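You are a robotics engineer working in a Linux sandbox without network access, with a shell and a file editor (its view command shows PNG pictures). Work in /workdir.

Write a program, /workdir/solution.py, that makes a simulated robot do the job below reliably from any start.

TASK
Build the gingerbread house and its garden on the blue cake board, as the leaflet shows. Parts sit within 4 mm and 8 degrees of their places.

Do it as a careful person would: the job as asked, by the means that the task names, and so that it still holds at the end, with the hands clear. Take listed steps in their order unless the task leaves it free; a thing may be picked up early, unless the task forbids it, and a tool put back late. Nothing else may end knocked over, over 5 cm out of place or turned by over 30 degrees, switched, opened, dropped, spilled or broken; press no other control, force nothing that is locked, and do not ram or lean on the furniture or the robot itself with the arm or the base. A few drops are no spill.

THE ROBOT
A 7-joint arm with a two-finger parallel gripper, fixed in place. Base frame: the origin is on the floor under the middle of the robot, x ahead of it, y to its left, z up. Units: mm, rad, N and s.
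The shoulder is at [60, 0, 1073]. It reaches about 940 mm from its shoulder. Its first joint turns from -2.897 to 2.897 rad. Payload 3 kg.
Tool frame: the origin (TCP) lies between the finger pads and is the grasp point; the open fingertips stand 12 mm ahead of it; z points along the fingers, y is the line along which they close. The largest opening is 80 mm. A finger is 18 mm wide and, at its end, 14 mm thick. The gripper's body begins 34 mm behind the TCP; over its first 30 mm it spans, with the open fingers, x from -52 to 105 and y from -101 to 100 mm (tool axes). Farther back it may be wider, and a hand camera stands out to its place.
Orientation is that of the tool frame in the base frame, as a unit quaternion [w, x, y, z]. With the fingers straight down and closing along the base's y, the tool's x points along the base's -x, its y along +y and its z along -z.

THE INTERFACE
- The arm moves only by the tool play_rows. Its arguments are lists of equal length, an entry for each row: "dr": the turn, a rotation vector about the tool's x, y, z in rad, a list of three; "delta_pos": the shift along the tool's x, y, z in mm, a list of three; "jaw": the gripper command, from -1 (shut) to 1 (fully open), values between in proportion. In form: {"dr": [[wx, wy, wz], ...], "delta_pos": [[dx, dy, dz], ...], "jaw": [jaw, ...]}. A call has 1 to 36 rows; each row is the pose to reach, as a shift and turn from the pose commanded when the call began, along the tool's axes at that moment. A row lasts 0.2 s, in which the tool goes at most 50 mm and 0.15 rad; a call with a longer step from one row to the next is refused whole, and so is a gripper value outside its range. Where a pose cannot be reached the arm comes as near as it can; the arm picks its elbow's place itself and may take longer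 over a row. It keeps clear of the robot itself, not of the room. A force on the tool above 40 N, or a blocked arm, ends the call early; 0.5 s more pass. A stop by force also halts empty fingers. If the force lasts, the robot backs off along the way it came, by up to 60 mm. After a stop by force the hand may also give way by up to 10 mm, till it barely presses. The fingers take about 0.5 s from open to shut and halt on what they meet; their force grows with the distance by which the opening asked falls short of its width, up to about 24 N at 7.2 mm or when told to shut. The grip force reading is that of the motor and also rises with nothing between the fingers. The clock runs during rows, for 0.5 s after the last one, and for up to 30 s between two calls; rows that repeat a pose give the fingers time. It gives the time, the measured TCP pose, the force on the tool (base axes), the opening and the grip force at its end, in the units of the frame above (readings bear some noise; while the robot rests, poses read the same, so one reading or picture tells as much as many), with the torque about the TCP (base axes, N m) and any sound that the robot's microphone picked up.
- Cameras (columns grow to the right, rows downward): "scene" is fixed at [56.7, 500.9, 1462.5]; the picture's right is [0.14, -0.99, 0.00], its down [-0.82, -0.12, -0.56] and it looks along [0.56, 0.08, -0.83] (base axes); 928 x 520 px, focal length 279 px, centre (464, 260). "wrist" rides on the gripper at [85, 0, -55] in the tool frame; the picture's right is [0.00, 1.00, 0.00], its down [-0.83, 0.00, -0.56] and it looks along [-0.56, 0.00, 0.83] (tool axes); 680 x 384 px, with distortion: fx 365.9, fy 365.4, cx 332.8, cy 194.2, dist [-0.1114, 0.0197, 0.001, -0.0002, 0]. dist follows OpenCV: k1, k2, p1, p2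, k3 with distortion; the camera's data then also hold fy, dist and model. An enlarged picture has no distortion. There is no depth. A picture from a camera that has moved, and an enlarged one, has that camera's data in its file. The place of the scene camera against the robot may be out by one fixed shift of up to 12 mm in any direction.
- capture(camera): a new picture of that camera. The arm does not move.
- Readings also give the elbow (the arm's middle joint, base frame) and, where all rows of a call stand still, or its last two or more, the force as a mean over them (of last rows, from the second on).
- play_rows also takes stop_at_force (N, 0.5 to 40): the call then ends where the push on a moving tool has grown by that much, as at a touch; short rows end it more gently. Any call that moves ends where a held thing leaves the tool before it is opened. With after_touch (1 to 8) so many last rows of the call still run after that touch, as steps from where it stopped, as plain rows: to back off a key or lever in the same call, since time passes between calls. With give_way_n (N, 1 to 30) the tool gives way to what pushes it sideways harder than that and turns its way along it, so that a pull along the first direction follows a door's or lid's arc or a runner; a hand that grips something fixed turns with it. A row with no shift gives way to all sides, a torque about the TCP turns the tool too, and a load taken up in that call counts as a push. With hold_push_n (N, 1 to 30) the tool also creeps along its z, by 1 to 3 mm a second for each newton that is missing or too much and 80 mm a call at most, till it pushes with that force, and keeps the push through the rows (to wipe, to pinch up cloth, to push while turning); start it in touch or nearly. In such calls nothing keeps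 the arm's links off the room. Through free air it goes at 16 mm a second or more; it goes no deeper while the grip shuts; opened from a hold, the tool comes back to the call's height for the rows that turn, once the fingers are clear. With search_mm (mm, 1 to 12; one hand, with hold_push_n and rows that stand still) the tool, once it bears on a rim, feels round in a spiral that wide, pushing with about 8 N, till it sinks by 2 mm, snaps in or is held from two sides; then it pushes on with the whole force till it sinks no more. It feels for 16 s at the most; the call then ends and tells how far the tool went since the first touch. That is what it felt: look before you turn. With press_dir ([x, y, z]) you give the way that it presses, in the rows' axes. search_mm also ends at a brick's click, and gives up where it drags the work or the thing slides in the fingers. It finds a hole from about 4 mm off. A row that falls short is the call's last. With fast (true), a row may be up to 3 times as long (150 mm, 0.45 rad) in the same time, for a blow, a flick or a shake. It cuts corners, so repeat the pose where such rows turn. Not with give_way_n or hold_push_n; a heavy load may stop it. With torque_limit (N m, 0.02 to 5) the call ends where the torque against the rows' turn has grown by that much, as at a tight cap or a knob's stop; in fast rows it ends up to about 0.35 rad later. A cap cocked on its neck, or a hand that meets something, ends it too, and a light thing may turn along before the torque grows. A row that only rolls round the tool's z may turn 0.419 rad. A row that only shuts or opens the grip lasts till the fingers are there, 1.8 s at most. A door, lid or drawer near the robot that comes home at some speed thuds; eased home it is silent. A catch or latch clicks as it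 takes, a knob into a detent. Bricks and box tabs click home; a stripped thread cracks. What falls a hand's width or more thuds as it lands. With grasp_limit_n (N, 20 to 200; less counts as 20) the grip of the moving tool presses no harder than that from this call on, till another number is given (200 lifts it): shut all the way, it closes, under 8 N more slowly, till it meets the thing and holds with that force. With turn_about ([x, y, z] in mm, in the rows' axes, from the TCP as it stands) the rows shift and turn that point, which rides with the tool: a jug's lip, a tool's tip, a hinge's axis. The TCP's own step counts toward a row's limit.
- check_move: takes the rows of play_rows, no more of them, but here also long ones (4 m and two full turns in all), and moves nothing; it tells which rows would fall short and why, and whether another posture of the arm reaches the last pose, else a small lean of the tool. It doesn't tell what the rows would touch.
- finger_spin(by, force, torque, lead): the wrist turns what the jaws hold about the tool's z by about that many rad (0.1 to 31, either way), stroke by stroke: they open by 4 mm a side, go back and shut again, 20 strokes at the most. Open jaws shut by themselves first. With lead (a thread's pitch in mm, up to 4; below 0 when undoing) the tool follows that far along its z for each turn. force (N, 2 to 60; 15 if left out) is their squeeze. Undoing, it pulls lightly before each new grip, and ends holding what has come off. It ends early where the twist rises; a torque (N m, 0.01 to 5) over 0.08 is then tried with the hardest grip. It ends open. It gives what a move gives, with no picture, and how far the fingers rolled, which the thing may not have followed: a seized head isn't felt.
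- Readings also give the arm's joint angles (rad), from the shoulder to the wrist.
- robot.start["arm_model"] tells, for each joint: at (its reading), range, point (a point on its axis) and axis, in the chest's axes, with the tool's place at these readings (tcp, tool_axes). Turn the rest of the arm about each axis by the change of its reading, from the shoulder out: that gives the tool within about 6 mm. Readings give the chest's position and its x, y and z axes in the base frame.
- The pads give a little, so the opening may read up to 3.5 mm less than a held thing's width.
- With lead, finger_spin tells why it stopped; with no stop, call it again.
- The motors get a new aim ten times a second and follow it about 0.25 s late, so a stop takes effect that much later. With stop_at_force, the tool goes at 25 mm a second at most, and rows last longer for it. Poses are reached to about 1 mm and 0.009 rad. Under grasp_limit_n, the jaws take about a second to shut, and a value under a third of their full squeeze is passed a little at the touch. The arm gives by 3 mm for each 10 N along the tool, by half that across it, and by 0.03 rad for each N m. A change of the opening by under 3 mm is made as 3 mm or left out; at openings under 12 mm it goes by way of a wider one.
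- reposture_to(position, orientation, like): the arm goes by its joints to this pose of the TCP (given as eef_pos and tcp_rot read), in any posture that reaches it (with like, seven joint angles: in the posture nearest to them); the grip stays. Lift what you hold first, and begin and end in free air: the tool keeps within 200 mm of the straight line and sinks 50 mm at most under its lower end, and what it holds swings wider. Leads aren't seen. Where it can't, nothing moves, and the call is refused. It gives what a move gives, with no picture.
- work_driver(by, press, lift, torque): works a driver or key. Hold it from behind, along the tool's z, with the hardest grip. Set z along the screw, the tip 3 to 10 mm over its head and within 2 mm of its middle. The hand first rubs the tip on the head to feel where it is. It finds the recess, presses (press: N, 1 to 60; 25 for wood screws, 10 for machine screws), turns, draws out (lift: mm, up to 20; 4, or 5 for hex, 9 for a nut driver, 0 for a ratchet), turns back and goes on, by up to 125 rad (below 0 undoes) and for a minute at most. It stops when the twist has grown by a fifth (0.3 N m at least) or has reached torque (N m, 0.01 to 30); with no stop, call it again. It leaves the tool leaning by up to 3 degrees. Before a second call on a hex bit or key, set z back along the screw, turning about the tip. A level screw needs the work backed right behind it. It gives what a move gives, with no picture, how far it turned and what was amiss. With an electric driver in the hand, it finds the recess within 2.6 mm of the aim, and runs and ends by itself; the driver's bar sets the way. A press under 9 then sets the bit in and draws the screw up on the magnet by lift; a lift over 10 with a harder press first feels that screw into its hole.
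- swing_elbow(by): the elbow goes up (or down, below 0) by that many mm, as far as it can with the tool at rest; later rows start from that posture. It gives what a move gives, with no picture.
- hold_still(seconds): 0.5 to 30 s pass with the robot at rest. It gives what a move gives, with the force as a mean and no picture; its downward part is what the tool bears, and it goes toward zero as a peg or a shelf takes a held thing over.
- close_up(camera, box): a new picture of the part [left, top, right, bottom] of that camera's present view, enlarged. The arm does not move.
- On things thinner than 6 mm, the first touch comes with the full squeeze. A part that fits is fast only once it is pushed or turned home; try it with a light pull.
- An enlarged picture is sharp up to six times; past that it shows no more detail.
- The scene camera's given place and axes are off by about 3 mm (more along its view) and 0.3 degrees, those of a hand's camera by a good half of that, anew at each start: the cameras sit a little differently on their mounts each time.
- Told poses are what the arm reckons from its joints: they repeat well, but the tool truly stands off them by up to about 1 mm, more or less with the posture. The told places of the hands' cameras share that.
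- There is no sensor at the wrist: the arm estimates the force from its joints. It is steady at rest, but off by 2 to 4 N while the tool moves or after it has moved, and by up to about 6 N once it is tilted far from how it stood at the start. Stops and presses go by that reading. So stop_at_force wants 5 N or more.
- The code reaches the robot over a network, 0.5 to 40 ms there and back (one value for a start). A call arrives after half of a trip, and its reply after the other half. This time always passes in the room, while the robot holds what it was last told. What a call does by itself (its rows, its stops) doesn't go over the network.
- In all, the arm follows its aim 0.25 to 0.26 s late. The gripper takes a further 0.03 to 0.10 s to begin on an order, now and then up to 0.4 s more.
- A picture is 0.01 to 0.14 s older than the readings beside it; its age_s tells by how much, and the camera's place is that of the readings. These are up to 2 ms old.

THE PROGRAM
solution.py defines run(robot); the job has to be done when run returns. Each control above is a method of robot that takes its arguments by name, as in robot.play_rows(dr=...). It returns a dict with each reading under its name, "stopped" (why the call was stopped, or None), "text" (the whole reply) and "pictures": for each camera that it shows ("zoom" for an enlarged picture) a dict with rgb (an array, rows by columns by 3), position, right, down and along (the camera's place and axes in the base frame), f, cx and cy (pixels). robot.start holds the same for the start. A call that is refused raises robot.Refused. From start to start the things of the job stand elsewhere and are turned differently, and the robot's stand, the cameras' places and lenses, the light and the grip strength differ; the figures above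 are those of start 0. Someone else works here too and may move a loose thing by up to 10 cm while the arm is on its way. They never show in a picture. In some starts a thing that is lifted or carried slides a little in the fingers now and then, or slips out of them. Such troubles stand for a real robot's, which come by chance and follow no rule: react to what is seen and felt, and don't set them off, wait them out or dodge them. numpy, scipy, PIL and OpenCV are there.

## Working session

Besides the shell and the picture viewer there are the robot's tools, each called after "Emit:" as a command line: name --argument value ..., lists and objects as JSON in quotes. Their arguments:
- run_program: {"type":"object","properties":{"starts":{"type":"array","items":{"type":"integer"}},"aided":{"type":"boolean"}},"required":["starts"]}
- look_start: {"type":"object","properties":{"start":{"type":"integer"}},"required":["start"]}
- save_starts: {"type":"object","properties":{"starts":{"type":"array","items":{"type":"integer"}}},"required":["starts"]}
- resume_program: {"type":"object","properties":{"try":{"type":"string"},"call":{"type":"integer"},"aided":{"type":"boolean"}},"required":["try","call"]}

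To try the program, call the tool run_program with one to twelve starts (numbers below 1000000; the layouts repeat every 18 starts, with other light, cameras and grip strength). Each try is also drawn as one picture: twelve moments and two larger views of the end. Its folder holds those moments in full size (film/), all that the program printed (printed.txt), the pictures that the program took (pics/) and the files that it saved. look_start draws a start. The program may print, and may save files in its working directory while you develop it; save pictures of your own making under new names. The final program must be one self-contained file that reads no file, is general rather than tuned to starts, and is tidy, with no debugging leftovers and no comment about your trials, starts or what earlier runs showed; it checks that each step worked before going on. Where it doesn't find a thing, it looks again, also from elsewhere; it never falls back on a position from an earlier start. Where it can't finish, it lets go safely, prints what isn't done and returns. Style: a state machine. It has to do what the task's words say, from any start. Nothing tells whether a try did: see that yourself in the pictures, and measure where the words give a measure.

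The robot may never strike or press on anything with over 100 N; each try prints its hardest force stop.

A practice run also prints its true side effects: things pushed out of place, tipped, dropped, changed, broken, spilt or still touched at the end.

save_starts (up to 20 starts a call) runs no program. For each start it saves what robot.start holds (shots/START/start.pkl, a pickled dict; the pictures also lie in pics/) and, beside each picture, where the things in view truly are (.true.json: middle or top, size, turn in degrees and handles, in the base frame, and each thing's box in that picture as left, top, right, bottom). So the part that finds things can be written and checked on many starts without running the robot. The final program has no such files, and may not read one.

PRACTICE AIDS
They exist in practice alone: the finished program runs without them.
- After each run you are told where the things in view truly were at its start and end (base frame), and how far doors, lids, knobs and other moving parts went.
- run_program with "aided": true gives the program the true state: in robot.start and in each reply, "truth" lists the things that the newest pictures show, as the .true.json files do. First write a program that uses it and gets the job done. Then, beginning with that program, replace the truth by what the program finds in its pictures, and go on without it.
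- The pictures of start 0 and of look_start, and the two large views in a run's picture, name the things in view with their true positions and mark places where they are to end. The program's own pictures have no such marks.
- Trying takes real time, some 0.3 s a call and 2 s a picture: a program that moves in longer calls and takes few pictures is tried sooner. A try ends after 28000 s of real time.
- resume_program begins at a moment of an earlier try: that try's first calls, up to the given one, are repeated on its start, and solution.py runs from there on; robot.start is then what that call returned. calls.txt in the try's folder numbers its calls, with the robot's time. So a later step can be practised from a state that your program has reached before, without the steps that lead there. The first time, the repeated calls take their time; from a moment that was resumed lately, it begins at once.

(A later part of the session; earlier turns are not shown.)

```bash
cd /workdir; cat src/d_arm.py src/f_table.py
```

```text
# ------------------------------------------------------------------------------ the arm

SHOULDER = np.array([60.0, 0.0, 1073.0])
FULL_STRETCH = 716.0            # from the shoulder to the wrist
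CAMERA = pose((85, 0, -55), np.array([[0, -0.826, -0.564], [1, 0, 0], [0, -0.564, 0.826]]))
CAMERA_PITCH = rad(34.3)        # between the fingers and the camera's line of sight
PADS = pose((0, 0, 3))          # the middle of the pads
WHOLE = {'wrist': (0, 0, 680, 384), 'scene': (0, 0, 928, 520)}
MOST_ROWS = 30
PINCH = 0.65                    # how far under its width the jaws shut on a brittle thing


def pointing(yaw, tilt=0.0):
    """Fingers down with the camera looking toward yaw, then tilted toward where it looks."""
    return turned(Z, yaw) @ turned(Y, -tilt) @ pose(turn=np.diag([-1.0, 1.0, -1.0]))


def looking_at(target, yaw, pitch, distance):
    """The tool's pose from which the camera sees the target, pitch away from straight down."""
    T = pointing(yaw, pitch - CAMERA_PITCH)
    return shifted(T, target - apply(T @ CAMERA, Z * distance))


def bearing(point):
    return heading(point - SHOULDER)


def radius(point):
    return np.linalg.norm((point - SHOULDER)[:2])


def around_shoulder(angle, distance):
    """The point of the table at this bearing and radius."""
    return np.r_[SHOULDER[:2] + distance * np.array([np.cos(angle), np.sin(angle)]), RACK_TOP]


def easy_pose(angle):
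    """A pose high over the table at this bearing, with every joint well within its range."""
    return shifted(pointing(angle + np.pi / 4), around_shoulder(angle, 470) + Z * 270)


def raised(T, height, pull):
    """The pose T lifted to at least a height, and pulled toward the robot."""
    inward = -pull * unit((T[:3, 3] - SHOULDER) * [1, 1, 0])
    return shifted(T, inward + Z * max(height - T[2, 3], 0))


def posture(T):
    """With the elbow up: the wrist's distance from the shoulder, its bend, and its roll from mid-range."""
    x, z = T[:3, 0], T[:3, 2]
    line = T[:3, 3] - 207 * z - SHOULDER
    line -= 88 * unit(line - (line @ z) * z)
    stretch = np.linalg.norm(line)
    at_wrist = np.arccos(np.clip((393 ** 2 + stretch ** 2 - 327 ** 2) / (2 * 393 * stretch), -1, 1))
    pitch = np.arcsin(line[2] / stretch) - at_wrist - 0.21
    forearm = unit(line * [1, 1, 0]) * np.cos(pitch) + Z * np.sin(pitch)
    level, hinge = unit(np.cross(Z, line)), np.cross(forearm, z)
    side = np.sign(hinge @ level)
    hinge = side * hinge + 0.6 * level
    roll = np.arctan2(z @ np.cross(hinge, x), hinge @ x)
    return stretch, side * np.arccos(forearm @ z), wrapped(0.75 * np.pi + roll)


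def strain(T):
    """How awkward a pose is for the arm; infinite if it is out of the question."""
    stretch, bend, roll = posture(T)
    if stretch > FULL_STRETCH or bend < -0.55 or abs(roll) > 2.7:
        return np.inf
    return (max(stretch - 650, 0) / 25) ** 2 + (max(0.45 - bend, 0) / 0.35) ** 2 + (max(abs(roll) - 2, 0) / 0.35) ** 2


def sweep(A, B, stride, turn, eased=False):
    """Poses from A to B, a stride and a turn apart at most, the way round that the wrist allows."""
    def attitude(T):
        axis = np.cross(-Z, T[:3, 2])
        lean = unit(axis) * np.arctan2(np.linalg.norm(axis), -T[2, 2])
        return np.r_[T[:3, 3], lean, heading(-(pose(turn=-lean) @ T)[:3, 0])]

    start, change = attitude(A), attitude(B) - attitude(A)
    allowed = wrapped(bearing(B[:3, 3]) - bearing(A[:3, 3])) - (posture(B)[2] - posture(A)[2])
    change[6] = allowed + wrapped(change[6] - allowed) if gap(A, B)[1] > 0.3 else wrapped(change[6])
    count = max(np.linalg.norm(change[:3]) / stride, (np.linalg.norm(change[3:6]) + abs(change[6])) / turn, 1e-6)
    shares = np.linspace(0, 1, int(np.ceil(count * 1.5 + 1 if eased else count)) + 1)[1:]
    shares = shares ** 2 * (3 - 2 * shares) if eased else shares
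    return [pose(at[:3], at[3:6]) @ pointing(at[6]) for at in start + shares[:, None] * change]


class Arm:
    """Moves the tool, works the jaws and takes pictures."""

    def __init__(self, robot):
        self.robot = robot
        self.opening, self.pinching = 80.0, False
        self.hand = Body(hand_shape(80), np.eye(4))
        self.correction, self.gains = np.eye(4), np.ones(3)
        self._note(robot.start)
        self.commanded = self.T

    def _note(self, reply):
        self.width, self.grip_force, self.elbow = reply['width'], reply['grasp_force'], np.array(reply['elbow'])
        self.hand.T = pose(reply['eef_pos'], Rotation.from_quat(np.roll(reply['tcp_rot'], -1)).as_matrix())
        self.hand.shape = hand_shape(round(self.width))

    @property
    def T(self):
        return self.hand.T

    @property
    def holding(self):
        if self.pinching:
            return self.width > self.opening - 0.1
        return self.grip_force > 0.7 and self.width > self.opening + 0.3

    def _rows(self, poses):
        steps = np.array([twist(inverse(self.commanded) @ T) for T in poses])
        for before, turn in zip(steps[:, 3:], steps[1:, 3:]):
            turn[:] = min(turn, turn - 2 * np.pi * unit(turn), key=lambda way: np.linalg.norm(way - before))
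        return dict(delta_pos=steps[:, :3].tolist(), dr=steps[:, 3:].tolist(), jaw=[self.opening / 40 - 1] * len(poses))

    def _play(self, poses, **options):
        for some in np.array_split(np.array(poses), -(-len(poses) // MOST_ROWS)):
            reply = self.robot.play_rows(**self._rows(some), **options)
            self._note(reply)
            # The joints stick and slip, so one reading tells only roughly what is commanded.
            self.commanded = self.T if reply['stopped'] else between(some[-1], self.T, 0.4)
            if reply['stopped']:
                return False
        return True

    def _through(self, goals, *pace):
        return [T for A, B in zip([self.commanded, *goals], goals) for T in sweep(A, B, *pace)]

    def reaches(self, *goals):
        """Whether the arm can go through these poses in turn."""
        try:
            return 'would fall short' not in self.robot.check_move(**self._rows(self._through(goals, 400, 1.0)))
        except self.robot.Refused:
            return False

    def move(self, *goals):
        """Straight moves through free air; tells whether the arm arrived."""
        free = self._play(self._through(goals, 45, 0.14, True))
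        distance, angle = gap(self.T, goals[-1])
        return free and distance < 6 and angle < 0.05

    def reposture(self, goal):
        """Goes by the joints to an easy pose, with the elbow up; tells whether the arm arrived."""
        try:
            self._note(self.robot.reposture_to(
                position=goal[:3, 3].tolist(), like=[bearing(goal[:3, 3]), -0.2, 0, 2.4, 0, 0.9, -0.8],
                orientation=np.roll(Rotation.from_matrix(goal[:3, :3]).as_quat(), 1).tolist()))
        except self.robot.Refused:
            return False
        self.commanded = self.T
        return gap(self.T, goal)[0] < 10

    def settle(self, goal, point=(0, 0, 0)):
        """Goes to a pose close by, until a point that rides with the tool is well in its place."""
        for _ in range(4):
            miss = apply(goal, point) - apply(self.T, point)
            if np.linalg.norm(miss * [1, 1, 0.4]) < 0.55 and gap(self.T, goal)[1] < 0.009:
                break
            self.move(goal)

    def creep(self, shift, stride, force=6.0):
        """A slow straight shift that ends at a touch; tells whether it went all the way."""
        return self._play(sweep(self.commanded, shifted(self.commanded, shift), stride, 1), stop_at_force=force)

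    def jaws(self, opening):
        self.opening, self.pinching = float(np.clip(opening, 0, 80)), False
        self._play([self.commanded] * 3)

    def jaws_miss(self, opening):
        """Works the jaws, and tells by how much they stand wider than asked."""
        self.jaws(opening)
        return self.width - opening

    def trim_jaws(self, width):
        """Readies the empty jaws for a pinch at this width.

        They step by whole millimetres from where they stand, and only a long stroke changes the odd fraction."""
        for stroke in range(40):
            misses = [self.jaws_miss(width - PINCH + wider) for wider in (14, 10, 7, 3)]
            if np.abs(misses).max() < 0.35 and abs(np.mean(misses)) < 0.16:
                break
            self.jaws(4 + stroke * 2.7 % 7)

    def pinch(self, width):
        """Shuts trimmed jaws on a brittle thing by their least step, which ends a hair under its width."""
        if abs(self.jaws_miss(width - PINCH + 3)) < 0.38:
            self.jaws(width - 0.2)
            self.pinching = True

    def raise_elbow(self):
        """Brings the elbow back over the line to the wrist if it has strayed to the side."""
        wrist = apply(self.T, Z * -207)
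        if abs((self.elbow - SHOULDER) @ unit(np.cross(Z, wrist - SHOULDER))) > 45:
            self._note(self.robot.swing_elbow(by=100))

    def look(self, camera='wrist', box=None):
        """An undistorted picture of a part of the camera's view, by default of all."""
        reply = self.robot.close_up(camera=camera, box=[int(edge) for edge in box or WHOLE[camera]])
        picture, hand = reply['pictures']['zoom'], Body(self.hand.shape, self.T)
        return View(picture, hand, self.correction, self.gains) if camera == 'wrist' else View(picture, hand)

    def look_closer(self, body, whole, margin):
        """An enlarged picture of a body that the whole view shows, in a list; none if it would gain nothing."""
        pixels, depth = whole.project(apply(body.T, body.shape.wires))
        shown = whole.holds(pixels)
        if not shown.any():
            return []
        # The raw picture, in which the box is given, has a longer focal length at its middle.
        flat = (pixels[shown] - whole.middle) / whole.focal
        pixels = whole.middle + 366 * flat * (1 - 0.1 * np.minimum((flat ** 2).sum(1, keepdims=True), 1))
        low, high = pixels.min(0), pixels.max(0)
        share = max(((high - low + 2 * margin * 366 / depth[shown].min()) / whole.size).max(), 1 / 4)
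        if share > 0.8:
            return []
        size = np.array(WHOLE['wrist'][2:])
        corner = np.clip((low + high - share * size) / 2, 0, (1 - share) * size)
        return [self.look(box=[*corner, *(corner + share * size)])]


# ------------------------------------------------------------------------------ the table

LOOSE_PARTS = ('roof', 'roof', 'chimney', 'orange gumdrop', 'purple gumdrop', 'yellow gumdrop')
RESTING_LEVELS = (TABLE_TOP + 2, RACK_TOP + 2, RACK_TOP + 12)
LOOSE_LEVELS = (TABLE_TOP + 1.3, TRAY_FLOOR + 1.1)  # from close by, every level looks a little high
SEEN = 0.42     # the support from which a fit is believed

# How far a body's pose may be off, as twists in its own frame.
FLAT = (8, 8, 0, 0, 0, 0.08)
SNUG = (1, 1, 0.2, 0.008, 0.003, 0.02)
SHIFTED = (4, 4, 2, 0.003, 0.003, 0.1)
FREE = (4, 4, 4, 0.1, 0.1, 0.1)


def levelled(T, height):
    return pose((*T[:2, 3], height), Z * heading(T[:3, 0]))


class Table:
    """What stands on the table and where, as far as the pictures have shown it."""

    def __init__(self):
        self.board, self.leaflet = Body(board_shape()), Body(leaflet_shape())
        self.rack, self.tray = Body(rack_shape()), Body(tray_shape())
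        self.levels = {self.board: BOARD_TOP, self.leaflet: TABLE_TOP, self.rack: RACK_TOP, self.tray: TABLE_TOP}
        self.parts = [Part(name, self.rack.T @ pose((x, y, 0)), self.rack)
                      for name, (_, _, places) in RACK_SLOTS.items() for x, y in places]
        self.parts += map(Part, LOOSE_PARTS)
        self.bodies = [TABLE, *self.levels, *self.parts]
        self.cloth = np.zeros((0, 3))

    def riders(self, body):
        return [part for part in self.parts if part.carrier is body]

    def others(self, body):
        return [other for other in self.bodies if other is not body]

    def under(self, point):
        """The board or the rack, if the point is over one of them."""
        bases = [self.board, self.rack]
        return [*bases, None][cast(bases, point + Z * 50, -Z[None])[1][0]]

    def free_to_lift(self, part):
        above = [other for other in self.parts if other is not part]
        return all(clearance(Body(part.shape, shifted(part.T, Z * height)), above, 1) > -2 for height in (8, 20))

    def map_cloth(self, views):
        """Notes the points at which the views show nothing but the bare table cloth."""
        grid = np.mgrid[-760:760:8, -760:760:8, :1].transpose(3, 1, 2, 0)[0] + [*SHOULDER[:2], TABLE_TOP]
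        bare = np.zeros(grid.shape[:2], np.uint8)
        for view in views:
            pixels, _ = view.project(grid)
            bare |= view.holds(pixels, 3) & (likeness(tones(view.sample(pixels)), CLOTH) > 0.5)
        self.cloth = grid[cv2.erode(bare, np.ones((3, 3))) > 0]

    def vacant(self, part, seats):
        """The seats that nothing else is near."""
        others = [body for body in self.bodies if body not in (part, TABLE, self.tray)]
        return [seat for seat in seats
                if clearance(Body(part.shape, seat.T), [body for body in others if body is not seat.base], 13) > 12]

    def beds(self, part, share):
        """Free places on the tray or the cloth for a part that stands (share 0), lies (1), or is let go in between."""
        turns = [pose(turn=np.multiply(share, fall)) for fall in part.kind.falls[:None if share else 1]]
        yaws = [yaw for yaw in ALL_ROUND[::2] if share or yaw < 2 * np.pi / part.kind.symmetry]
        rests = [turned(Z, yaw) @ lying(part.shape, pose(-apply(turn, part.shape.centre) * [1, 1, 0]) @ turn, 0)
                 for turn in turns for yaw in yaws]
        outlines = np.array([apply(rest, part.shape.wires[::3]) for rest in rests]) * [1, 1, 0]
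        floor = apply(self.tray.T, np.mgrid[-92:93:8, -136:137:8, 4:5].reshape(3, -1).T)
        flat = KDTree(np.vstack([self.cloth, floor]))
        things = [apply(body.T, body.shape.corners) for body in (self.leaflet, *self.parts) if body is not part]
        room = KDTree(np.vstack(things)).query(flat.data)[0]
        merits = np.minimum(room, 110) - np.abs(np.linalg.norm((flat.data - SHOULDER)[:, :2], axis=1) - 540) / 3
        spots, beds = [], []
        for spot in flat.data[np.argsort(-merits)[:2500:2]]:
            if len(spots) < 14 and all(np.linalg.norm(spot - other) > 40 for other in spots):
                fitting = flat.query(outlines + spot)[0].max(1) < 6
                if fitting.mean() >= 0.5:
                    spots.append(spot)
                    beds += [shifted(rest, spot) for rest in itertools.compress(rests, fitting)]
        return self.vacant(part, [Seat(part.name, TABLE, inverse(TABLE.T) @ T, [Gate(10, 2)], rim=False, way=T[2, :3],
                                       cost=2 + (gap(T, self.board.T)[0] / 330) ** 4) for T in beds])

    def slots(self, part):
        """The free slots of the rack that a part fits into."""
        length, width, _ = RACK_SLOTS.get(part.name, (np.inf, np.inf, None))
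        return self.vacant(part, [Seat(part.name, self.rack, pose((x, y, 0)), [Gate(11, 4.5)])
                                  for half_x, half_y, places in RACK_SLOTS.values()
                                  if half_x >= length and half_y >= width for x, y in places])

    def parking(self, part):
        """Free places where a part can stand for a while."""
        return self.slots(part) + self.beds(part, 0.2 * (part.fallen and part.kind.stout))

    def locate(self, body, views, middle, within):
        """Searches the views for an upright body within a distance of a point; tells whether it is there."""
        group = [body, *self.riders(body)]
        known = [other for other in self.bodies if other not in group]
        rest, turn = pose((0, 0, self.levels.get(body, TABLE_TOP + 2))), np.pi
        if body is self.leaflet:
            rest, turn = rest @ turned(Z, bearing(middle) - np.pi / 2), 0.7
        spread = FLAT if body in self.levels else (5, 5, 2, 0, 0, 0.1)
        found = [(0, body.T)]
        for merit, body.T in search(group, [rest], views, known, middle, within, turn):
            support = fit(body, views, known, spread, np.clip(body.shape.radius / 7, 6, 20), group[1:])
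            if support > SEEN:
                found.append((support * merit, body.T))
        body.T = max(found, key=lambda pair: pair[0])[1]
        return len(found) > 1

    def sightings(self, part, views, middle, within):
        """Poses in which a part may stand or lie within a distance of a point."""
        found = []
        for turns in ([0 * X], [90 * X], [35 * X, 60 * X], [90 * Y, 180 * X]):
            rests = [lying(part.shape, pose(turn=rad(turn)), level) for turn in turns for level in RESTING_LEVELS]
            found += [T for _, T in search([part], rests, views, self.others(part), middle, within, wanted=2)]
        return found

    def identify(self, part, views, guesses):
        """Puts a part where the views bear out one of the guesses best; tells whether they bear out any.

        A pose that keeps to its guess, and one that is upright, get the benefit of the doubt;
        one that runs into other things does not."""
        found = [(SEEN, part.T)]
        fits = ((FREE, 7, 0.04),) if part.kind.squat else ((SNUG, 3, 0.07), (SHIFTED, 7, 0.04), (FREE, 9, 0))
        for guess in guesses:
            for spread, reach, credit in fits:
                part.T = guess
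                support = fit(part, views, self.bodies, spread, reach)
                overlap = max(-clearance(part, self.others(part), 1) - 2.5, 0)
                found.append((support + credit - 0.06 * part.fallen - 0.1 * overlap, part.T))
        support, part.T = max(found, key=lambda pair: pair[0])
        T = part.T
        # A fit that was held back by its guess gets farther from where it ended.
        while SEEN < support < 0.75 and (gain := fit(part, views, self.bodies, FREE, 7) - support) > 0.05:
            support, T = support + gain, part.T
        if part.kind.symmetry > 2:
            T = T @ turned(Z, heading(T[2]) - np.pi / 2)    # a round part's x is kept level
        part.put(T, self.under(apply(T, part.shape.centre)))
        return support > SEEN

    def follow(self, body, views, reach=4):
        """Refits the board, the rack or the tray; tells whether it is where it was taken to be."""
        before = body.T = levelled(body.T, self.levels[body])
        spread = (reach / 2, reach / 2, 0.5, 0.001, 0.001, reach / 300)
        if fit(body, views, self.bodies, spread, reach, self.riders(body)) < SEEN:
            body.T = before
            return False
        return True

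    def refit(self, part, views, spread, reach):
        """Refits a part; tells whether it is where it was taken to be."""
        before = part.T
        if fit(part, views, self.bodies, spread, reach) < SEEN:
            part.T = before
            return False
        return True

    def refit_loose(self, part, views):
        """Refits a loose part, which stands level unless it rests on a rim."""
        if not self.refit(part, views, (3, 3, 2, 0.06, 0.06, 0.08), 6):
            return False
        free = part.T
        part.T = levelled(free, min(LOOSE_LEVELS, key=lambda level: abs(level - free[2, 3])))
        distance, angle = gap(part.T, free)
        if distance > 3 or angle > 0.07 or not self.refit(part, views, (1, 1, 0.5, 0.003, 0.003, 0.04), 3):
            part.T = free
        return True

    def refit_held(self, part, squash, views, pads):
        """Refits the part in the fingers if it has clearly slid or swung between the pads."""
        shape = part.shape.squashed(inverse(part.T) @ pads, squash)

        def attempt(slide, spread):
            body = Body(shape, shifted(part.T, -Z * slide))
            return fit(body, views, self.others(part), spread, 4, frame=pads), body.T

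        as_held, _ = attempt(0, (0.05, 0.1, 0.05, 0.0005, 0.0005, 0.0005))
        swung = (0.5, 0.25, 1.5, part.kind.rock, 0.03, 0.004)
        support, T = max((attempt(slide, swung) for slide in (0, -4, 4, 8, 12)),
                         key=lambda found: found[0] - 0.004 * gap(part.T, found[1])[0])
        if support > max(as_held + 0.06, 0.6):
            part.T = T
```

```bash
cd /workdir; cat src/e_plan.py
```

```text
# ------------------------------------------------------------------------------ the plan

FROM_ABOVE = -0.55      # the upward part of the fingers' direction is less than this
FROM_ASIDE = -0.3       # and less than this where a part that has fallen is stood up
ON_FACE, ON_SIDE = (np.pi / 2, 0, 0), (0, rad(102), 0)      # the turns by which a part falls over


@dataclass(eq=False)
class Grip:
    pose: np.ndarray    # of the tool in the part's frame
    width: float
    cost: float
    squash: float       # to what share of its width the pads press the part
    span: float         # what the open jaws have to take in
    tipped: np.ndarray  # how the closing jaws tip the part, where the hand leans to reach it


@dataclass
class Kind:
    shape: Shape
    symmetry: int       # in how many turns about its z it looks the same
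    grips: list
    lines: list         # on which the jaws can take it when it has fallen over: middle, direction and width
    squeeze: float      # by how much the jaws are asked to shut under its width
    face: tuple = (0, 1, 0)     # the side from which it is seen best
    rock: float = 0.003         # how far it may rock from pad to pad
    drop: float = 0.0           # how far over its seat it is let go
    falls: tuple = (ON_FACE,)   # the ways in which it can lie
    stout: bool = False         # let go aslant, it drops onto its foot
    squat: bool = False         # caught aslant on its socket's rim, it looks nearly as if it were seated

    @property
    def brittle(self):
        return self.squeeze == PINCH


def grips(width, yaws, spots, tilts, cost=0.0, squash=1.0):
    """Grips with the middle of the pads at spots of a part, tilted by so many degrees."""
    return [Grip(pose(spot) @ pointing(yaw, rad(tilt)) @ inverse(PADS), width, cost + (tilt / 35) ** 2, squash,
                 width, np.eye(4)) for yaw, spot, tilt in itertools.product(yaws, spots, tilts)]


def leaning(upright, degrees, pivot):
    """Grips by the faces that reach farther: the hand leans, and the part tips about a height as the jaws shut."""
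    return [replace(grip, cost=grip.cost + 2.5 + degrees / 8,
                    span=grip.width + 2 * rad(degrees) * (grip.pose[2, 3] - pivot + 12),
                    tipped=pose(Z * pivot, X * side * rad(degrees)) @ pose(Z * -pivot))
            for grip in upright for side in (-1, 1)]


BY_FACES, BY_EDGES, ALL_ROUND = (0, np.pi), (-np.pi / 2, np.pi / 2), np.arange(16) * np.pi / 8
SLIGHT, STEEP = (0, -12, 12, -24, 24), (0, -12, 12, -22, 22, -30, 30, -37, 37, -45, 45)


def across(width, *heights):
    return [((0, 0, height), X, width) for height in heights]


def through(width, *spots):
    return [((x, 0, z), Y, width) for x, z in spots]


def end_to_end(width, *places):
    return [((x, 0, width / 2), Z, width) for x in places]


def grips_round(T, middle, direction, width):
    """Grips from above on a line through a part in the pose T, with the pads reaching more or less far past it."""
    middle, y = apply(T, middle), T[:3, :3] @ direction
    down = unit(y[2] * y - Z)
    frame = inverse(T) @ pose(middle, np.c_[np.cross(y, down), y, down])
    return [Grip(frame @ pose(Z * (reach - 9 * (np.cos(tilt) + abs(np.sin(tilt)))), Y * tilt) @ turned(Z, yaw)
                 @ inverse(PADS), width, 4 + 5 / reach, 1.0, width, np.eye(4))
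            for tilt, yaw, reach in itertools.product(rad(np.arange(-48, 49, 12)), BY_FACES, (9, 6, 3.5, 2, 1))
            if abs(y[2]) < 0.8 and middle[2] - reach > TABLE_TOP]


def gable():
    by_peak = grips(7, BY_FACES, [(0, 0, 84)], SLIGHT, squash=0.9)
    by_eave = grips(7, BY_FACES, [(-45, 0, 56), (45, 0, 56)], STEEP, 6, 0.9)
    return Kind(gable_shape(), 2, by_peak + leaning(by_peak, 7, 4.5) + leaning(by_peak, 12, 4.5) + by_eave,
                through(7, (0, 84), (-45, 50), (45, 50), (-40, 14), (40, 14)), 4.2)


def wall():
    lines = across(74, 47, 29, 11) + end_to_end(58, -22, 0, 22) + through(7, (0, 45), (-25, 40), (25, 40))
    return Kind(wall_shape(), 2, grips(7, BY_FACES, [(0, 0, 42)], SLIGHT, squash=0.9), lines, 4.2)


def door():
    holds = grips(29.5, BY_EDGES, [(0, 0, 28)], STEEP) + grips(29.5, BY_EDGES, [(0, -4, 33), (0, 4, 33)], STEEP, 1)
    return Kind(door_shape(), 2, holds, across(29.5, 28, 18, 8) + end_to_end(46.8, 0) + through(7, (0, 32)), 3.3)


def roof():
    def by_knob(height, tilts):
        return grips(28, BY_FACES, [(8.3, 0, height)], tilts, squash=0.945)

    holds = (by_knob(18, (0,)) + by_knob(20.5, STEEP[1:]) + leaning(by_knob(24, STEEP), 6, 20)
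             + leaning(by_knob(26.5, STEEP), 10, 20) + grips(27, BY_EDGES, [(8.3, 0, 20.5)], STEEP, 3.5, 0.93))
    return Kind(roof_shape(), 1, holds, [], 2.7, face=(0, 0, 1))


def chimney():
    holds = grips(26, BY_FACES, [(0, 0, 32)], STEEP) + grips(30, BY_EDGES, [(0, 0, 34)], SLIGHT, 2)
    lines = across(29, 34) + across(41.6, 8) + through(26, (0, 31))
    return Kind(chimney_shape(), 2, holds, lines, 2.0, falls=(ON_FACE, ON_SIDE), stout=True)


def tree(shape):
    """Trees are too thin to be pinched by their faces, so they hang by the tips of a tier."""
    lines = across(33.5, 49) + across(43.4, 29) + across(52, 6)
    return Kind(shape, 2, grips(33.5, BY_EDGES, [(0, 0, 51)], STEEP), lines, 2.5, rock=0.03)


def gumdrop(material):
    holds = grips(19.5, ALL_ROUND, [(0, 0, 18)], STEEP, squash=0.94)
    return Kind(gumdrop_shape(material), 16, holds, across(19.5, 9, 13) + end_to_end(21, 0), 4.2,
                face=(0, 0, 0), drop=2, stout=True, squat=True)


KINDS = {
    'gable': gable(),
    'wall': wall(),
    'door': door(),
    'roof': roof(),
    'chimney': chimney(),
    'dark tree': tree(dark_tree_shape()),
    'pale tree': tree(pale_tree_shape()),
    'orange gumdrop': gumdrop(ORANGE),
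    'purple gumdrop': gumdrop(PURPLE),
    'yellow gumdrop': gumdrop(YELLOW),
    'fence': Kind(fence_shape(), 2, grips(60, BY_EDGES, [(0, 0, 23), (0, 0, 27)], SLIGHT),
                  across(60, 25, 15, 6), PINCH, drop=1),
    'candy stick': Kind(stick_shape(), 16, grips(12, ALL_ROUND, [(0, 0, 42)], SLIGHT),
                        across(12, 46, 28, 10), 3.2, face=(0, 0, 0)),
}


class Part(Body):
    def __init__(self, name, T=NOWHERE, carrier=None):
        self.name, self.kind = name, KINDS[name]
        super().__init__(self.kind.shape, T, carrier)

    @property
    def fallen(self):
        return bool(self.T[2, 2] < 0.8)

    @property
    def grips(self):
        """Those that come from above."""
        spare = [grip for line in self.kind.lines * self.fallen for grip in grips_round(self.T, *line)]
        return [grip for grip in self.kind.grips + spare if (self.T @ grip.tipped @ grip.pose)[2, 2] < FROM_ABOVE]


@dataclass
class Gate:
    """A stretch of the way into a seat on which a part may catch, as heights over the seat."""
    top: float
    passed: float
    swivel: float = 0.0     # the part goes through it turned by this much, to be narrower


@dataclass(eq=False)
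class Seat:
    """A part's place on a base, and the way from which it comes in, in its own frame."""
    name: str
    base: Body
    pose: np.ndarray
    gates: list
    rim: bool = True        # whether the last gate is a socket with a level rim
    way: tuple = (0, 0, 1)
    mate: 'Seat' = None     # the seat of the part that it slots into
    cost: float = 0.0
    part: Part = None
    tries: int = 0

    @property
    def T(self):
        if self.mate:
            return self.base.T @ pose((*self.mate.part.local[:2, 3], 0), self.pose[:3, :3])
        return self.base.T @ self.pose

    def has(self, part):
        """Whether the part sits here, well within what the leaflet allows."""
        kind, local = part.kind, inverse(self.T) @ part.T
        spin = 0 if kind.symmetry > 2 else wrapped(heading(local[:3, 0]) * kind.symmetry) / kind.symmetry
        off = part.centre - apply(self.T, kind.shape.centre)
        return (part.name == self.name and np.linalg.norm(off) < 3.2 and not (kind.squat and off[2] > 0.9)
                and np.hypot(np.arccos(min(local[2, 2], 1)), spin) < rad(5.5))


def leaflet_steps(board):
    def seat(name, place, *gates, yaw=0.0, z=0.0, **more):
        return Seat(name, board, pose((*place, z), Z * yaw), list(gates), **more)

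    across, sides = np.pi / 2, (-1, 1)
    pitch = np.arctan2(RIDGE[1] - EAVE[1], EAVE[0])
    on_slope = pose((EAVE[0], 0, EAVE[1]), Y * pitch) @ pose((-42.7, 0, 0))
    dark_trees = [seat('dark tree', place, Gate(10.5, 4.5), yaw=across) for place in TREES]
    return [
        [seat('gable', (0, HOUSE_Y + side * 42.1), Gate(12.5, 3.5)) for side in sides],
        [seat('wall', (side * 51.75, HOUSE_Y), Gate(82, 52, rad(30)), Gate(12.5, 4.5), yaw=across) for side in sides],
        [seat('door', (0, DOOR_Y), Gate(9.5, 4.5))],
        [Seat('roof', board, pose(Y * HOUSE_Y, Z * yaw) @ on_slope, [Gate(10, 2.5)], rim=False, way=(-0.15, 0, 1))
         for yaw in (0, np.pi)],
        [seat('chimney', (0, HOUSE_Y), Gate(10, 2.5), z=99.3, rim=False)],
        dark_trees,
        [seat('pale tree', place, Gate(70, 65), Gate(35, 30), Gate(10.5, 4.5), rim=False, mate=mate)
         for place, mate in zip(TREES, dark_trees)],
        [seat(colour + ' gumdrop', place, Gate(7, 2.5), rim=False)
         for colour, place in zip(('orange', 'purple', 'yellow'), GUMDROPS)],
        [seat('fence', place, Gate(9.5, 4.5)) for place in FENCES],
        [seat('candy stick', place, Gate(15.5, 6)) for place in STICKS],
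    ]


@dataclass
class Plan:
    part: Part
    grip: Grip
    seat: Seat = None
    turn: float = 0.0   # of the part on its seat, one of those in which it looks the same
    pick_opening: float = 0.0
    place_opening: float = 0.0

    @property
    def depth(self):
        """How far the fingertips reach down past the part's top."""
        return apply(self.part.T, self.part.shape.corners)[:, 2].max() - self.pick()[2, 3] + 15

    @property
    def way(self):
        return self.seat.T[:3, :3] @ self.seat.way

    @property
    def seated(self):
        return self.seat.T @ turned(Z, self.turn)

    def pick(self, height=0.0):
        return shifted(self.part.T @ self.grip.tipped @ self.grip.pose, Z * height)

    def over(self, height=0.0):
        """The part's pose at a height over the place where it is let go."""
        return shifted(self.seated, self.way * (self.part.kind.drop + height))

    def place(self, height=0.0):
        return self.over(height) @ self.grip.pose

    def hidden(self, height, bodies):
        """How much of the part the others hide from the camera at a height over its seat."""
        others = [body for body in bodies if body is not self.part]
        return hidden_share(Body(self.part.shape, self.over(height)), self.place(height), others)


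def room_for_hand(T, way, width, obstacles):
    """The cost of bringing the open hand to a pose along a way, and the opening that suits best."""
    best = np.inf, 0
    for play, cost in ((7, 0), (4.5, 0.4), (3, 1.2)):
        opening = min(width + 2 * play, 80)
        shape, least = hand_shape(round(opening)), 8
        for height in (0, 12, 30, 60):
            if least > 1:
                least = clearance(Body(shape, shifted(T, way * height)), obstacles, least)
        if least > 1:
            best = min(best, (cost + ((8 - least) / 3.5) ** 2, opening))
        if least == 8:
            break
    return best


def hidden_share(body, T, obstacles):
    """How much of a body the obstacles hide from the camera when the tool is at T."""
    origin = (T @ CAMERA)[:3, 3]
    sight = apply(body.T, body.shape.wires[::4]) - origin
    return np.mean(cast(obstacles, origin, unit(sight))[0] < np.linalg.norm(sight, axis=1))


def viewpoints(part, start, bodies, views):
    """Poses of the tool from which the camera sees a part's face unlike in the views, the best first."""
    others, face = [body for body in bodies if body is not part], part.T[:3, :3] @ part.kind.face

    def cost(T):
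        sight = (T @ CAMERA)[:3, 2]
        edge_on = max(0.8 - abs(sight @ face), 0)
        alike = max([0] + [sight @ view.T[:3, 2] - 0.7 for view in views])
        return strain(T) + 5 * hidden_share(part, T, others) + 10 * edge_on + 40 * alike + 0.4 * gap(start, T)[1]

    poses = [looking_at(part.centre, yaw, CAMERA_PITCH, distance) for yaw in ALL_ROUND for distance in (230, 300)]
    return sorted((T for T in poses if strain(T) < np.inf), key=cost)[:10]


def best_first(items, *stages):
    """What comes of the items through all stages, the cheapest first; a stage yields extra costs and new items."""
    order = itertools.count()
    queue = [(0.0, next(order), 0, item) for item in items]
    while queue:
        cost, _, done, item = heapq.heappop(queue)
        if done == len(stages):
            yield item
            continue
        for extra, successor in stages[done](item):
            if extra < np.inf:
                heapq.heappush(queue, (cost + extra, next(order), done + 1, successor))


def plans(parts, seats, bodies, held=None, useful=lambda seat: True):
    """The ways to bring one of the parts to a useful seat, the best first; held is the grip, if it has one."""
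    rooms = {}

    def awkwardness(T):
        return strain(T) - 2 * np.log(-T[2, 2])

    def room(part, T, way, width):
        key = part, width, (np.round(T, 2) + 0).tobytes()
        if key not in rooms:
            rooms[key] = room_for_hand(T, way, width, [body for body in bodies if body is not part])
        return rooms[key]

    def with_grips(part):
        for plan in (Plan(part, grip) for grip in part.grips):
            yield plan.grip.cost + awkwardness(plan.pick()), plan

    def with_room_to_pick(plan):
        cost, opening = room(plan.part, plan.pick(), Z, plan.grip.span)
        yield cost, replace(plan, pick_opening=opening)

    def with_seats(plan):
        part = plan.part
        for seat, turn in itertools.product(seats, np.linspace(0, 2 * np.pi, part.kind.symmetry, endpoint=False)):
            plan = replace(plan, seat=seat, turn=turn)
            if seat.name == part.name and (T := plan.place())[2, 2] < (FROM_ASIDE if part.fallen else FROM_ABOVE):
                yield seat.cost + 3 * seat.tries + awkwardness(T), plan

    def with_room_to_place(plan):
        if useful(plan.seat):
            cost, opening = room(plan.part, plan.place(), plan.way, plan.grip.width)
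            if cost < np.inf:
                yield cost + 6 * plan.hidden(plan.seat.gates[-1].top + 3, bodies), replace(plan, place_opening=opening)

    if held:
        return best_first([Plan(part, held, pick_opening=held.width) for part in parts], with_seats, with_room_to_place)
    return best_first(parts, with_grips, with_room_to_pick, with_seats, with_room_to_place)


def route(hand, load, goal, obstacles):
    """Waypoints to the goal: up, across and down, no higher than it takes; None if there is no room."""
    start, obstacles = hand.T, [body for body in obstacles if body is not load]
    riders = [(hand.shape, np.eye(4))] + ([(load.shape, load.local)] if load else [])

    def room(T, limit):
        return min(clearance(Body(shape, T @ local), obstacles, limit) for shape, local in riders)

    lowest = min(start[2, 3], goal[2, 3])
    ends = min(room(start, 10), room(goal, 10)) - 1.5
    for pull, rise in sorted(itertools.product((0, 70, 140), range(0, 301, 30)), key=sum):
        first, last = raised(start, lowest + rise, pull), raised(goal, lowest + rise, pull)
        legs = (first, last, 20 if rise else ends + 1), (start, first, ends), (last, goal, ends)
        if all(room(T, least + 1) > least and posture(T)[0] < FULL_STRETCH
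               for A, B, least in legs for T in sweep(A, B, 18, 0.15)):
            return [first, last, goal]
    return None
```

```bash
cd /workdir; cat src/g_job.py
```

```text
# ------------------------------------------------------------------------------ the job

HOVER = 70.0        # over a grip, for the look before and after
MOST_TRIES = 8      # for each seat
# Where a part that catches is tried next: along the camera's view, in which it is seen least well, and across.
NUDGES = [(0, 0), (0, 0), (-1.4, 0), (1.4, 0), (0, 1), (0, -1), (-2.6, 0), (2.6, 0),
          (-1.2, 1.4), (1.2, -1.4), (-1.2, -1.4), (1.2, 1.4)]


class Job:
    """The state machine: each state is a method that returns the next one."""

    def __init__(self, robot):
        self.arm, self.table = Arm(robot), Table()
        self.steps = leaflet_steps(self.table.board)
        self.part, self.plan = None, None
        self.views = []         # pictures that the next state goes on with
        self.guesses = []       # where a part that went missing may be
        self.gates = []         # those that the part in the hand has still to pass
        self.attempts = 0       # at the first of them
        self.board_searches = 0

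    def run(self):
        state = self.find_board
        while state:
            state = state()

    # -- helpers

    @property
    def seats(self):
        return [seat for step in self.steps for seat in step]

    @property
    def open_seats(self):
        """The free seats of the first step that is not done."""
        return next(filter(None, ([seat for seat in step if not seat.part] for step in self.steps)), [])

    @property
    def load(self):
        return next(iter(self.table.riders(self.arm.hand)), None)

    def follow_route(self, goal):
        path = route(self.arm.hand, self.load, goal, self.table.bodies)
        if not (path and self.arm.reaches(*path) and self.arm.move(*path)):
            return False
        self.arm.raise_elbow()
        return True

    def travel(self, goal):
        """Goes to a pose round everything that is known; tells whether it arrived.

        Where the joints do not allow that, it goes by way of an easy pose."""
        if self.follow_route(goal):
            return True
        if self.load and not self.arm.holding:
            return False
        stop = easy_pose(bearing(self.arm.T[:3, 3]))
        if not self.arm.reaches(stop):
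            return self.unwind(stop) and self.follow_route(goal)
        return self.arm.reaches(stop, goal) and self.follow_route(stop) and self.follow_route(goal)

    def unwind(self, goal):
        """Frees a wrist that has flipped over: up into free air, and from there by the joints."""
        stops = [raised(self.arm.T, height, pull) for height in (1020, 980, 940) for pull in (0, 80, 160)]
        return any(map(self.follow_route, stops)) and self.arm.reposture(goal)

    def view_of(self, target, swing=0.0, pitch=0.35, distance=440):
        """A picture of a point in a list, if need be from nearer the robot; it is empty if the arm cannot get there."""
        for ease in (0, 0.25, 0.5):
            if self.travel(looking_at(target, bearing(target) + swing * (1 - ease), pitch + ease, distance)):
                return [self.arm.look()]
        return []

    def look_at(self, body, margin=8):
        """The whole view from where the hand is, and an enlarged one of a body."""
        whole = self.arm.look()
        return [whole, *self.arm.look_closer(body, whole, margin)]

    def first_workable(self, candidates):
        for plan in itertools.islice(candidates, 60):
            fetch = [] if self.load else [plan.pick(HOVER), plan.pick(), plan.pick(HOVER)]
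            if self.arm.reaches(easy_pose(bearing(plan.part.centre)), *fetch, plan.place(HOVER), plan.place()):
                return plan
        return None

    def detours(self, part, places, seats):
        """Plans that bring a part to a place where it can be taken anew, with a grip that suits one of the seats."""
        @functools.cache
        def useful(place):
            onward = plans([Part(part.name, place.T)], seats, self.table.others(part))
            return not place.has(part) and self.first_workable(onward)
        return plans([part], places, self.table.bodies, useful=useful)

    def ways(self, parts, seats):
        """Series of plans that bring one of the parts nearer to one of the seats, the most direct first."""
        table = self.table
        yield plans(parts, seats, table.bodies)
        for part in parts:
            parking = table.parking(part)
            if part.fallen:
                yield plans([part], parking, table.bodies)
                yield self.detours(part, table.beds(part, 1), parking)
            else:
                yield self.detours(part, parking, seats)
        for other in table.riders(None):
            if other not in parts and clearance(other, parts, 30) < 30:
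                away = [place for place in table.parking(other) if clearance(Body(other.shape, place.T), parts, 50) == 50]
                yield plans([other], away, table.bodies)

    # -- states that find things

    def find_board(self):
        arm, table = self.arm, self.table
        self.board_searches += 1
        table.locate(table.board, [arm.look('scene')], SHOULDER, 1200)
        arm.move(shifted(arm.T, Z * max(1100 - arm.T[2, 3], 0)))
        guesses = [table.board.centre] * table.board.found
        guesses += [around_shoulder(angle, 580) for angle in bearing(arm.T[:3, 3]) + np.arange(0, -3, -0.6)]
        for guess in guesses:
            self.views = self.view_of(guess)
            if self.views and table.locate(table.board, self.views, guess, 600):
                arm.gains = arm.gains * white_balance(table.board, self.views)
                self.views[0].adjust(arm.correction, arm.gains)
                return self.find_leaflet
        return self.finish

    def find_leaflet(self):
        table, middle = self.table, self.table.board.centre
        behind = around_shoulder(bearing(middle), radius(middle) + 220) + Z * 130
        for swing in (0, 0.4, -0.4):
            if table.locate(table.leaflet, self.views + self.view_of(behind, swing, 1.0, 480), middle, 450):
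                break
        return self.calibrate_camera

    def calibrate_camera(self):
        arm, table = self.arm, self.table
        close = [view for swing, pitch in ((1.1, 0.6), (0, 0.1), (-1.1, 0.6))
                 for view in self.view_of(table.board.centre, swing, pitch, 260)]
        if fit(table.board, self.views + close, table.bodies, FLAT, 10) < 0.6 * SEEN:
            return self.find_board if self.board_searches < 3 else self.finish
        arm.correction = calibrate(table.board, self.views + close, table.bodies)
        return self.survey

    def survey(self):
        """Looks to both sides of the board for whatever has not been found."""
        table, middle = self.table, self.table.board.centre
        for swing, farther in ((0.6, 0), (0.9, 0), (0.4, 150), (0.3, -150)):
            missing = [body for body in (table.rack, *table.riders(None), table.tray) if not body.found]
            if not missing:
                break
            for side in (-1, 1):
                self.views += self.view_of(around_shoulder(bearing(middle) + side * swing, radius(middle) + farther))
            for body in missing:
                table.locate(body, self.views, middle, 600)
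        table.map_cloth(self.views)
        return self.choose

    def scan(self):
        """Looks over the whole table for a part that is missing."""
        table, part, middle = self.table, self.part, self.table.board.centre
        for swings, farther in (((0.6, 0, -0.6), 0), ((-0.9, -0.3, 0.3, 0.9), -120), ((0.45, -0.45), 120)):
            views = [view for swing in swings
                     for view in self.view_of(around_shoulder(bearing(middle) + swing, radius(middle) + farther))]
            slots = [seat.T for seat in table.slots(part)]
            if table.identify(part, views, slots + table.sightings(part, views, middle, 600)):
                return self.examine
        return self.choose

    def seek(self):
        """Looks from three sides for a part that is not where it was taken to be."""
        table, part = self.table, self.part
        middle = np.r_[part.centre[:2], RACK_TOP + 20]
        views = [view for swing in (0, 1.1, -1.1) for view in self.view_of(middle, swing, 0.5, 330)]
        for body in (table.board, table.rack, table.tray):
            if np.linalg.norm(body.centre - middle) < 220 and not table.follow(body, views, 6):
                table.locate(body, views, body.centre, 350)
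        guesses = [part.T, *self.guesses, *table.sightings(part, views, middle, 220)]
        if table.identify(part, views, guesses):
            return self.examine
        part.put(NOWHERE, None)
        self.guesses = []
        return self.choose

    def examine(self):
        """Looks closely at how the part that was sought stands or lies."""
        table, part = self.table, self.part
        middle, views = part.centre, []
        for swing in (-0.9, 0.9):
            for whole in self.view_of(middle, swing, 0.65, 260):
                views += self.arm.look_closer(part, whole, 20) or [whole]
        guesses = [part.T, *(T for T in self.guesses if gap(T, part.T)[0] < 40)]
        if part.fallen:
            guesses.append(part.T @ pose(2 * part.shape.centre, Y * np.pi))     # head to foot
        guesses += table.sightings(part, views, middle, part.shape.radius + 30)
        if views and not table.identify(part, views, guesses):
            part.put(NOWHERE, None)
        for seat in self.open_seats:
            if seat.has(part):
                seat.part = part
        self.guesses = []
        return self.choose

    # -- states that fetch a part

    def choose(self):
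        table, seats = self.table, [seat for seat in self.open_seats if seat.tries < MOST_TRIES]
        if not seats:
            return self.finish
        used = [seat.part for seat in self.seats]
        parts = [part for part in table.parts if part not in used and part.name in [seat.name for seat in seats]]
        ready = [part for part in parts if part.found and table.free_to_lift(part)]
        plan = next(filter(None, map(self.first_workable, self.ways(ready, seats))), None)
        if plan:
            self.part, self.plan = plan.part, plan
            (plan.seat if plan.seat in seats else seats[0]).tries += 1
            return self.approach
        # There is no way with the parts as they are taken to be, so the most doubtful one is looked at anew.
        for seat in seats:
            seat.tries += 3
        self.part = min(parts, key=lambda part: (part.found, part.T[2, 2]))
        return self.seek if self.part.found else self.scan

    def approach(self):
        arm, table, plan, part = self.arm, self.table, self.plan, self.plan.part
        if part.kind.brittle:
            arm.trim_jaws(plan.grip.width)
        arm.jaws(plan.pick_opening)
        if not self.travel(plan.pick(HOVER)):
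            return self.choose
        expected, self.views = part.T, self.look_at(part)
        if part.carrier:
            seen = table.follow(part.carrier, self.views, 6) and table.refit(part, self.views, SNUG, 3)
        else:
            seen = table.refit_loose(part, self.views)
        if not seen:
            return self.seek
        return self.grasp if gap(part.T, expected)[0] < 8 else self.choose

    def grasp(self):
        arm, table, plan, part = self.arm, self.table, self.plan, self.plan.part
        height = plan.depth + 8
        arm.move(plan.pick(height))
        views = self.look_at(part)
        if not table.refit(part, views, np.multiply(SNUG, 0.6), 2.5):
            return self.seek
        if not part.carrier:
            table.refit_loose(part, self.views + views)
        arm.settle(plan.pick(height))
        if arm.creep(-Z * height, 3):
            arm.settle(plan.pick())
        if gap(arm.T, plan.pick())[0] < 3:      # the fingertips may just touch what a part lies on
            if part.kind.brittle:
                arm.pinch(plan.grip.width)
            else:
                arm.jaws(plan.grip.width + 3)
                arm.jaws(plan.grip.width - part.kind.squeeze)
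            if arm.holding and arm.width < plan.grip.width + 2.4:
                self.guesses = [part.T]
                # The pads centre and square the part; its other errors stay.
                error = twist(inverse(plan.pick()) @ arm.T) * [1, 0, 1, 0, 1, 0]
                part.put(arm.T @ inverse(plan.grip.pose @ pose(error[:3], error[3:])), arm.hand)
                return self.lift
            arm.jaws(plan.pick_opening)
        arm.creep(Z * height, 4, 8)
        return self.seek

    def lift(self):
        arm = self.arm
        for height, stride in ((16, 3), (25, 5)):
            arm.creep(Z * height, stride, 10)
            if not arm.holding:
                return self.lost
        return self.carry

    def lost(self):
        """The part has slipped out of the fingers."""
        arm, plan, part = self.arm, self.plan, self.plan.part
        self.guesses.append(plan.seated)
        fallen = shifted(part.T, Z * (RACK_TOP - part.T[2, 3]))
        part.put(min(fallen, *self.guesses, key=lambda T: gap(T, fallen)[0] + 30 * (T is fallen)), None)
        arm.jaws(plan.pick_opening)
        arm.creep(Z * 50, 5, 10)
        return self.seek

    # -- states that set a part in

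    def target(self, height, aside=0.0, swivel=0.0):
        """The tool's pose that holds the part at a height over its seat."""
        return self.plan.over(height) @ pose(Y * aside, Z * swivel) @ inverse(self.load.local)

    def height(self):
        """How high the part in the hand is over its seat."""
        way = self.plan.way
        return (self.load.T - self.plan.over())[:3, 3] @ way / (way @ way)

    def go_to_height(self, height):
        if abs(height - self.height()) > 1:
            self.arm.creep(self.plan.way * (height - self.height()), 4, 9)

    def lookout(self):
        """The height from which the part in the hand and its seat are first looked at."""
        heights = self.plan.seat.gates[0].top + np.arange(25, 101, 15)
        return next((height for height in heights if self.plan.hidden(height, self.table.bodies) < 0.25), heights[0])

    def easiest(self, *poses):
        """Of poses of the tool, the one that suits the arm best and leaves the hand the most room."""
        obstacles = self.table.others(self.load)
        return min(poses, key=lambda T: strain(T) - clearance(Body(self.arm.hand.shape, T), obstacles, 10))

    def entry(self, height, nudge):
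        """The target for the next gate, turned as that asks, the way that is nearest."""
        poses = [self.target(height, swivel=side * self.gates[0].swivel) for side in (-1, 1)]
        nearest = min(poses, key=lambda T: gap(T, self.arm.T)[1])
        return shifted(nearest, spun(np.r_[nudge, 0.0], heading(-nearest[:3, 0])))

    def watch(self):
        """Refits the part in the hand and its seat to fresh pictures; tells whether the seat's base was seen."""
        arm, table, part, seat = self.arm, self.table, self.load, self.plan.seat
        views = self.look_at(part, 14)
        table.refit_held(part, self.plan.grip.squash, views, arm.T @ PADS)
        seen = seat.base is TABLE or table.follow(seat.base, views[:1])
        if seat.mate:
            table.refit(seat.mate.part, views, (0.3, 0.5, 0.1, 0.003, 0.002, 0.005), 2.5)
        return seen

    def sound(self):
        """Sets the part down on its socket's rim, to square it and to feel how far it hangs from the fingers."""
        rim, part = self.gates[0].top, self.load
        self.go_to_height(rim + 16)
        self.arm.settle(self.easiest(self.target(rim + 16, 5), self.target(rim + 16, -5)))
        if not self.arm.creep(self.plan.way * -20, 1.5, 7):
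            part.T = shifted(part.T, Z * (rim + 0.5 - self.height()))
        self.go_to_height(rim + 5)

    def carry(self):
        table, seat = self.table, self.plan.seat
        self.gates, self.attempts = list(seat.gates), 0
        for looked_again in (False, True):
            height, swivel = self.lookout(), self.gates[0].swivel
            arrived = self.travel(self.easiest(self.target(height, swivel=swivel), self.target(height, swivel=-swivel)))
            if not self.arm.holding:
                return self.lost
            if not arrived:
                return self.put_back
            if self.watch() or looked_again:
                break
            views = self.view_of(seat.base.centre) + self.view_of(seat.base.centre, 0.8)
            if not (table.follow(seat.base, views, 8) or table.locate(seat.base, views, seat.base.centre, 350)):
                return self.put_back
        return self.insert

    def insert(self):
        arm, plan, gate = self.arm, self.plan, self.gates[0]
        self.go_to_height(gate.top + 3)
        self.watch()
        self.go_to_height(gate.top + 3)
        arm.settle(self.entry(gate.top + 3, NUDGES[self.attempts]), self.load.local[:3, 3])
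        goal = gate.passed - 2.5 if self.gates[1:] else 0 if plan.part.kind.drop else -2
        arm.creep(plan.way * (goal - self.height()), 1.5, 9)
        if not arm.holding:
            return self.lost
        self.watch()
        if self.height() > gate.passed:
            return self.back_off
        self.gates, self.attempts = self.gates[1:], 0
        if not self.gates:
            return self.release
        arm.settle(self.target(self.height()))
        return self.insert

    def back_off(self):
        """The part has stopped short: it has caught on something, or hangs lower than it was taken to."""
        seat = self.plan.seat
        self.attempts += 1
        if self.attempts == len(NUDGES):
            self.go_to_height(seat.gates[0].top + 15)
            return self.put_back
        if seat.rim and not self.gates[1:] and self.attempts % 4 == 1 and not self.load.kind.brittle:
            self.sound()
        if self.gates[0] is seat.gates[0]:
            self.go_to_height(self.lookout())
            self.watch()
        return self.insert if self.arm.holding else self.lost

    def put_back(self):
        """Finds a place to park the part in the hand."""
        table, plan = self.table, self.plan
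        if not self.arm.holding:
            return self.lost
        if plan.seat not in self.seats:
            return self.set_down
        parking = self.first_workable(plans([plan.part], table.parking(plan.part), table.bodies, plan.grip))
        if not parking:
            return self.set_down
        self.plan = parking
        return self.carry

    def set_down(self):
        """Lowers the part until it rests on whatever is under it, and lets go."""
        arm, plan, part = self.arm, self.plan, self.plan.part
        arm.creep(Z * (TABLE_TOP - 3 - apply(part.T, part.shape.corners)[:, 2].min()), 4, 7)
        arm.jaws(plan.grip.width + 9)
        part.put(part.T, None)
        arm.creep(Z * (plan.depth + 12), 4, 8)
        return self.seek

    def release(self):
        arm, plan = self.arm, self.plan
        arm.jaws(plan.place_opening)
        plan.part.put(plan.seated, None if plan.seat.base is TABLE else plan.seat.base)
        self.guesses = []
        arm.creep(plan.way * (plan.depth + 12), 4, 8)
        return self.check

    def check(self):
        """Looks from two sides whether the part sits in its place now that it is let go."""
        arm, table, plan, part = self.arm, self.table, self.plan, self.plan.part
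        views = []
        for _ in range(2):
            if any(map(self.travel, viewpoints(part, arm.T, table.bodies, views))):
                views += self.look_at(part)
        if part.carrier:
            table.follow(part.carrier, views)
        if table.identify(part, views, [plan.seated]) and plan.seat.has(part):
            plan.seat.part = part
            return self.choose
        self.guesses = [plan.seated]
        return self.seek

    def finish(self):
        self.travel(easy_pose(bearing(self.arm.T[:3, 3])))
        undone = [seat.name for seat in self.seats if not seat.part]
        print('Not done: ' + ', '.join(undone) if undone else 'The house and its garden are built.')


def run(robot):
    Job(robot).run()
```

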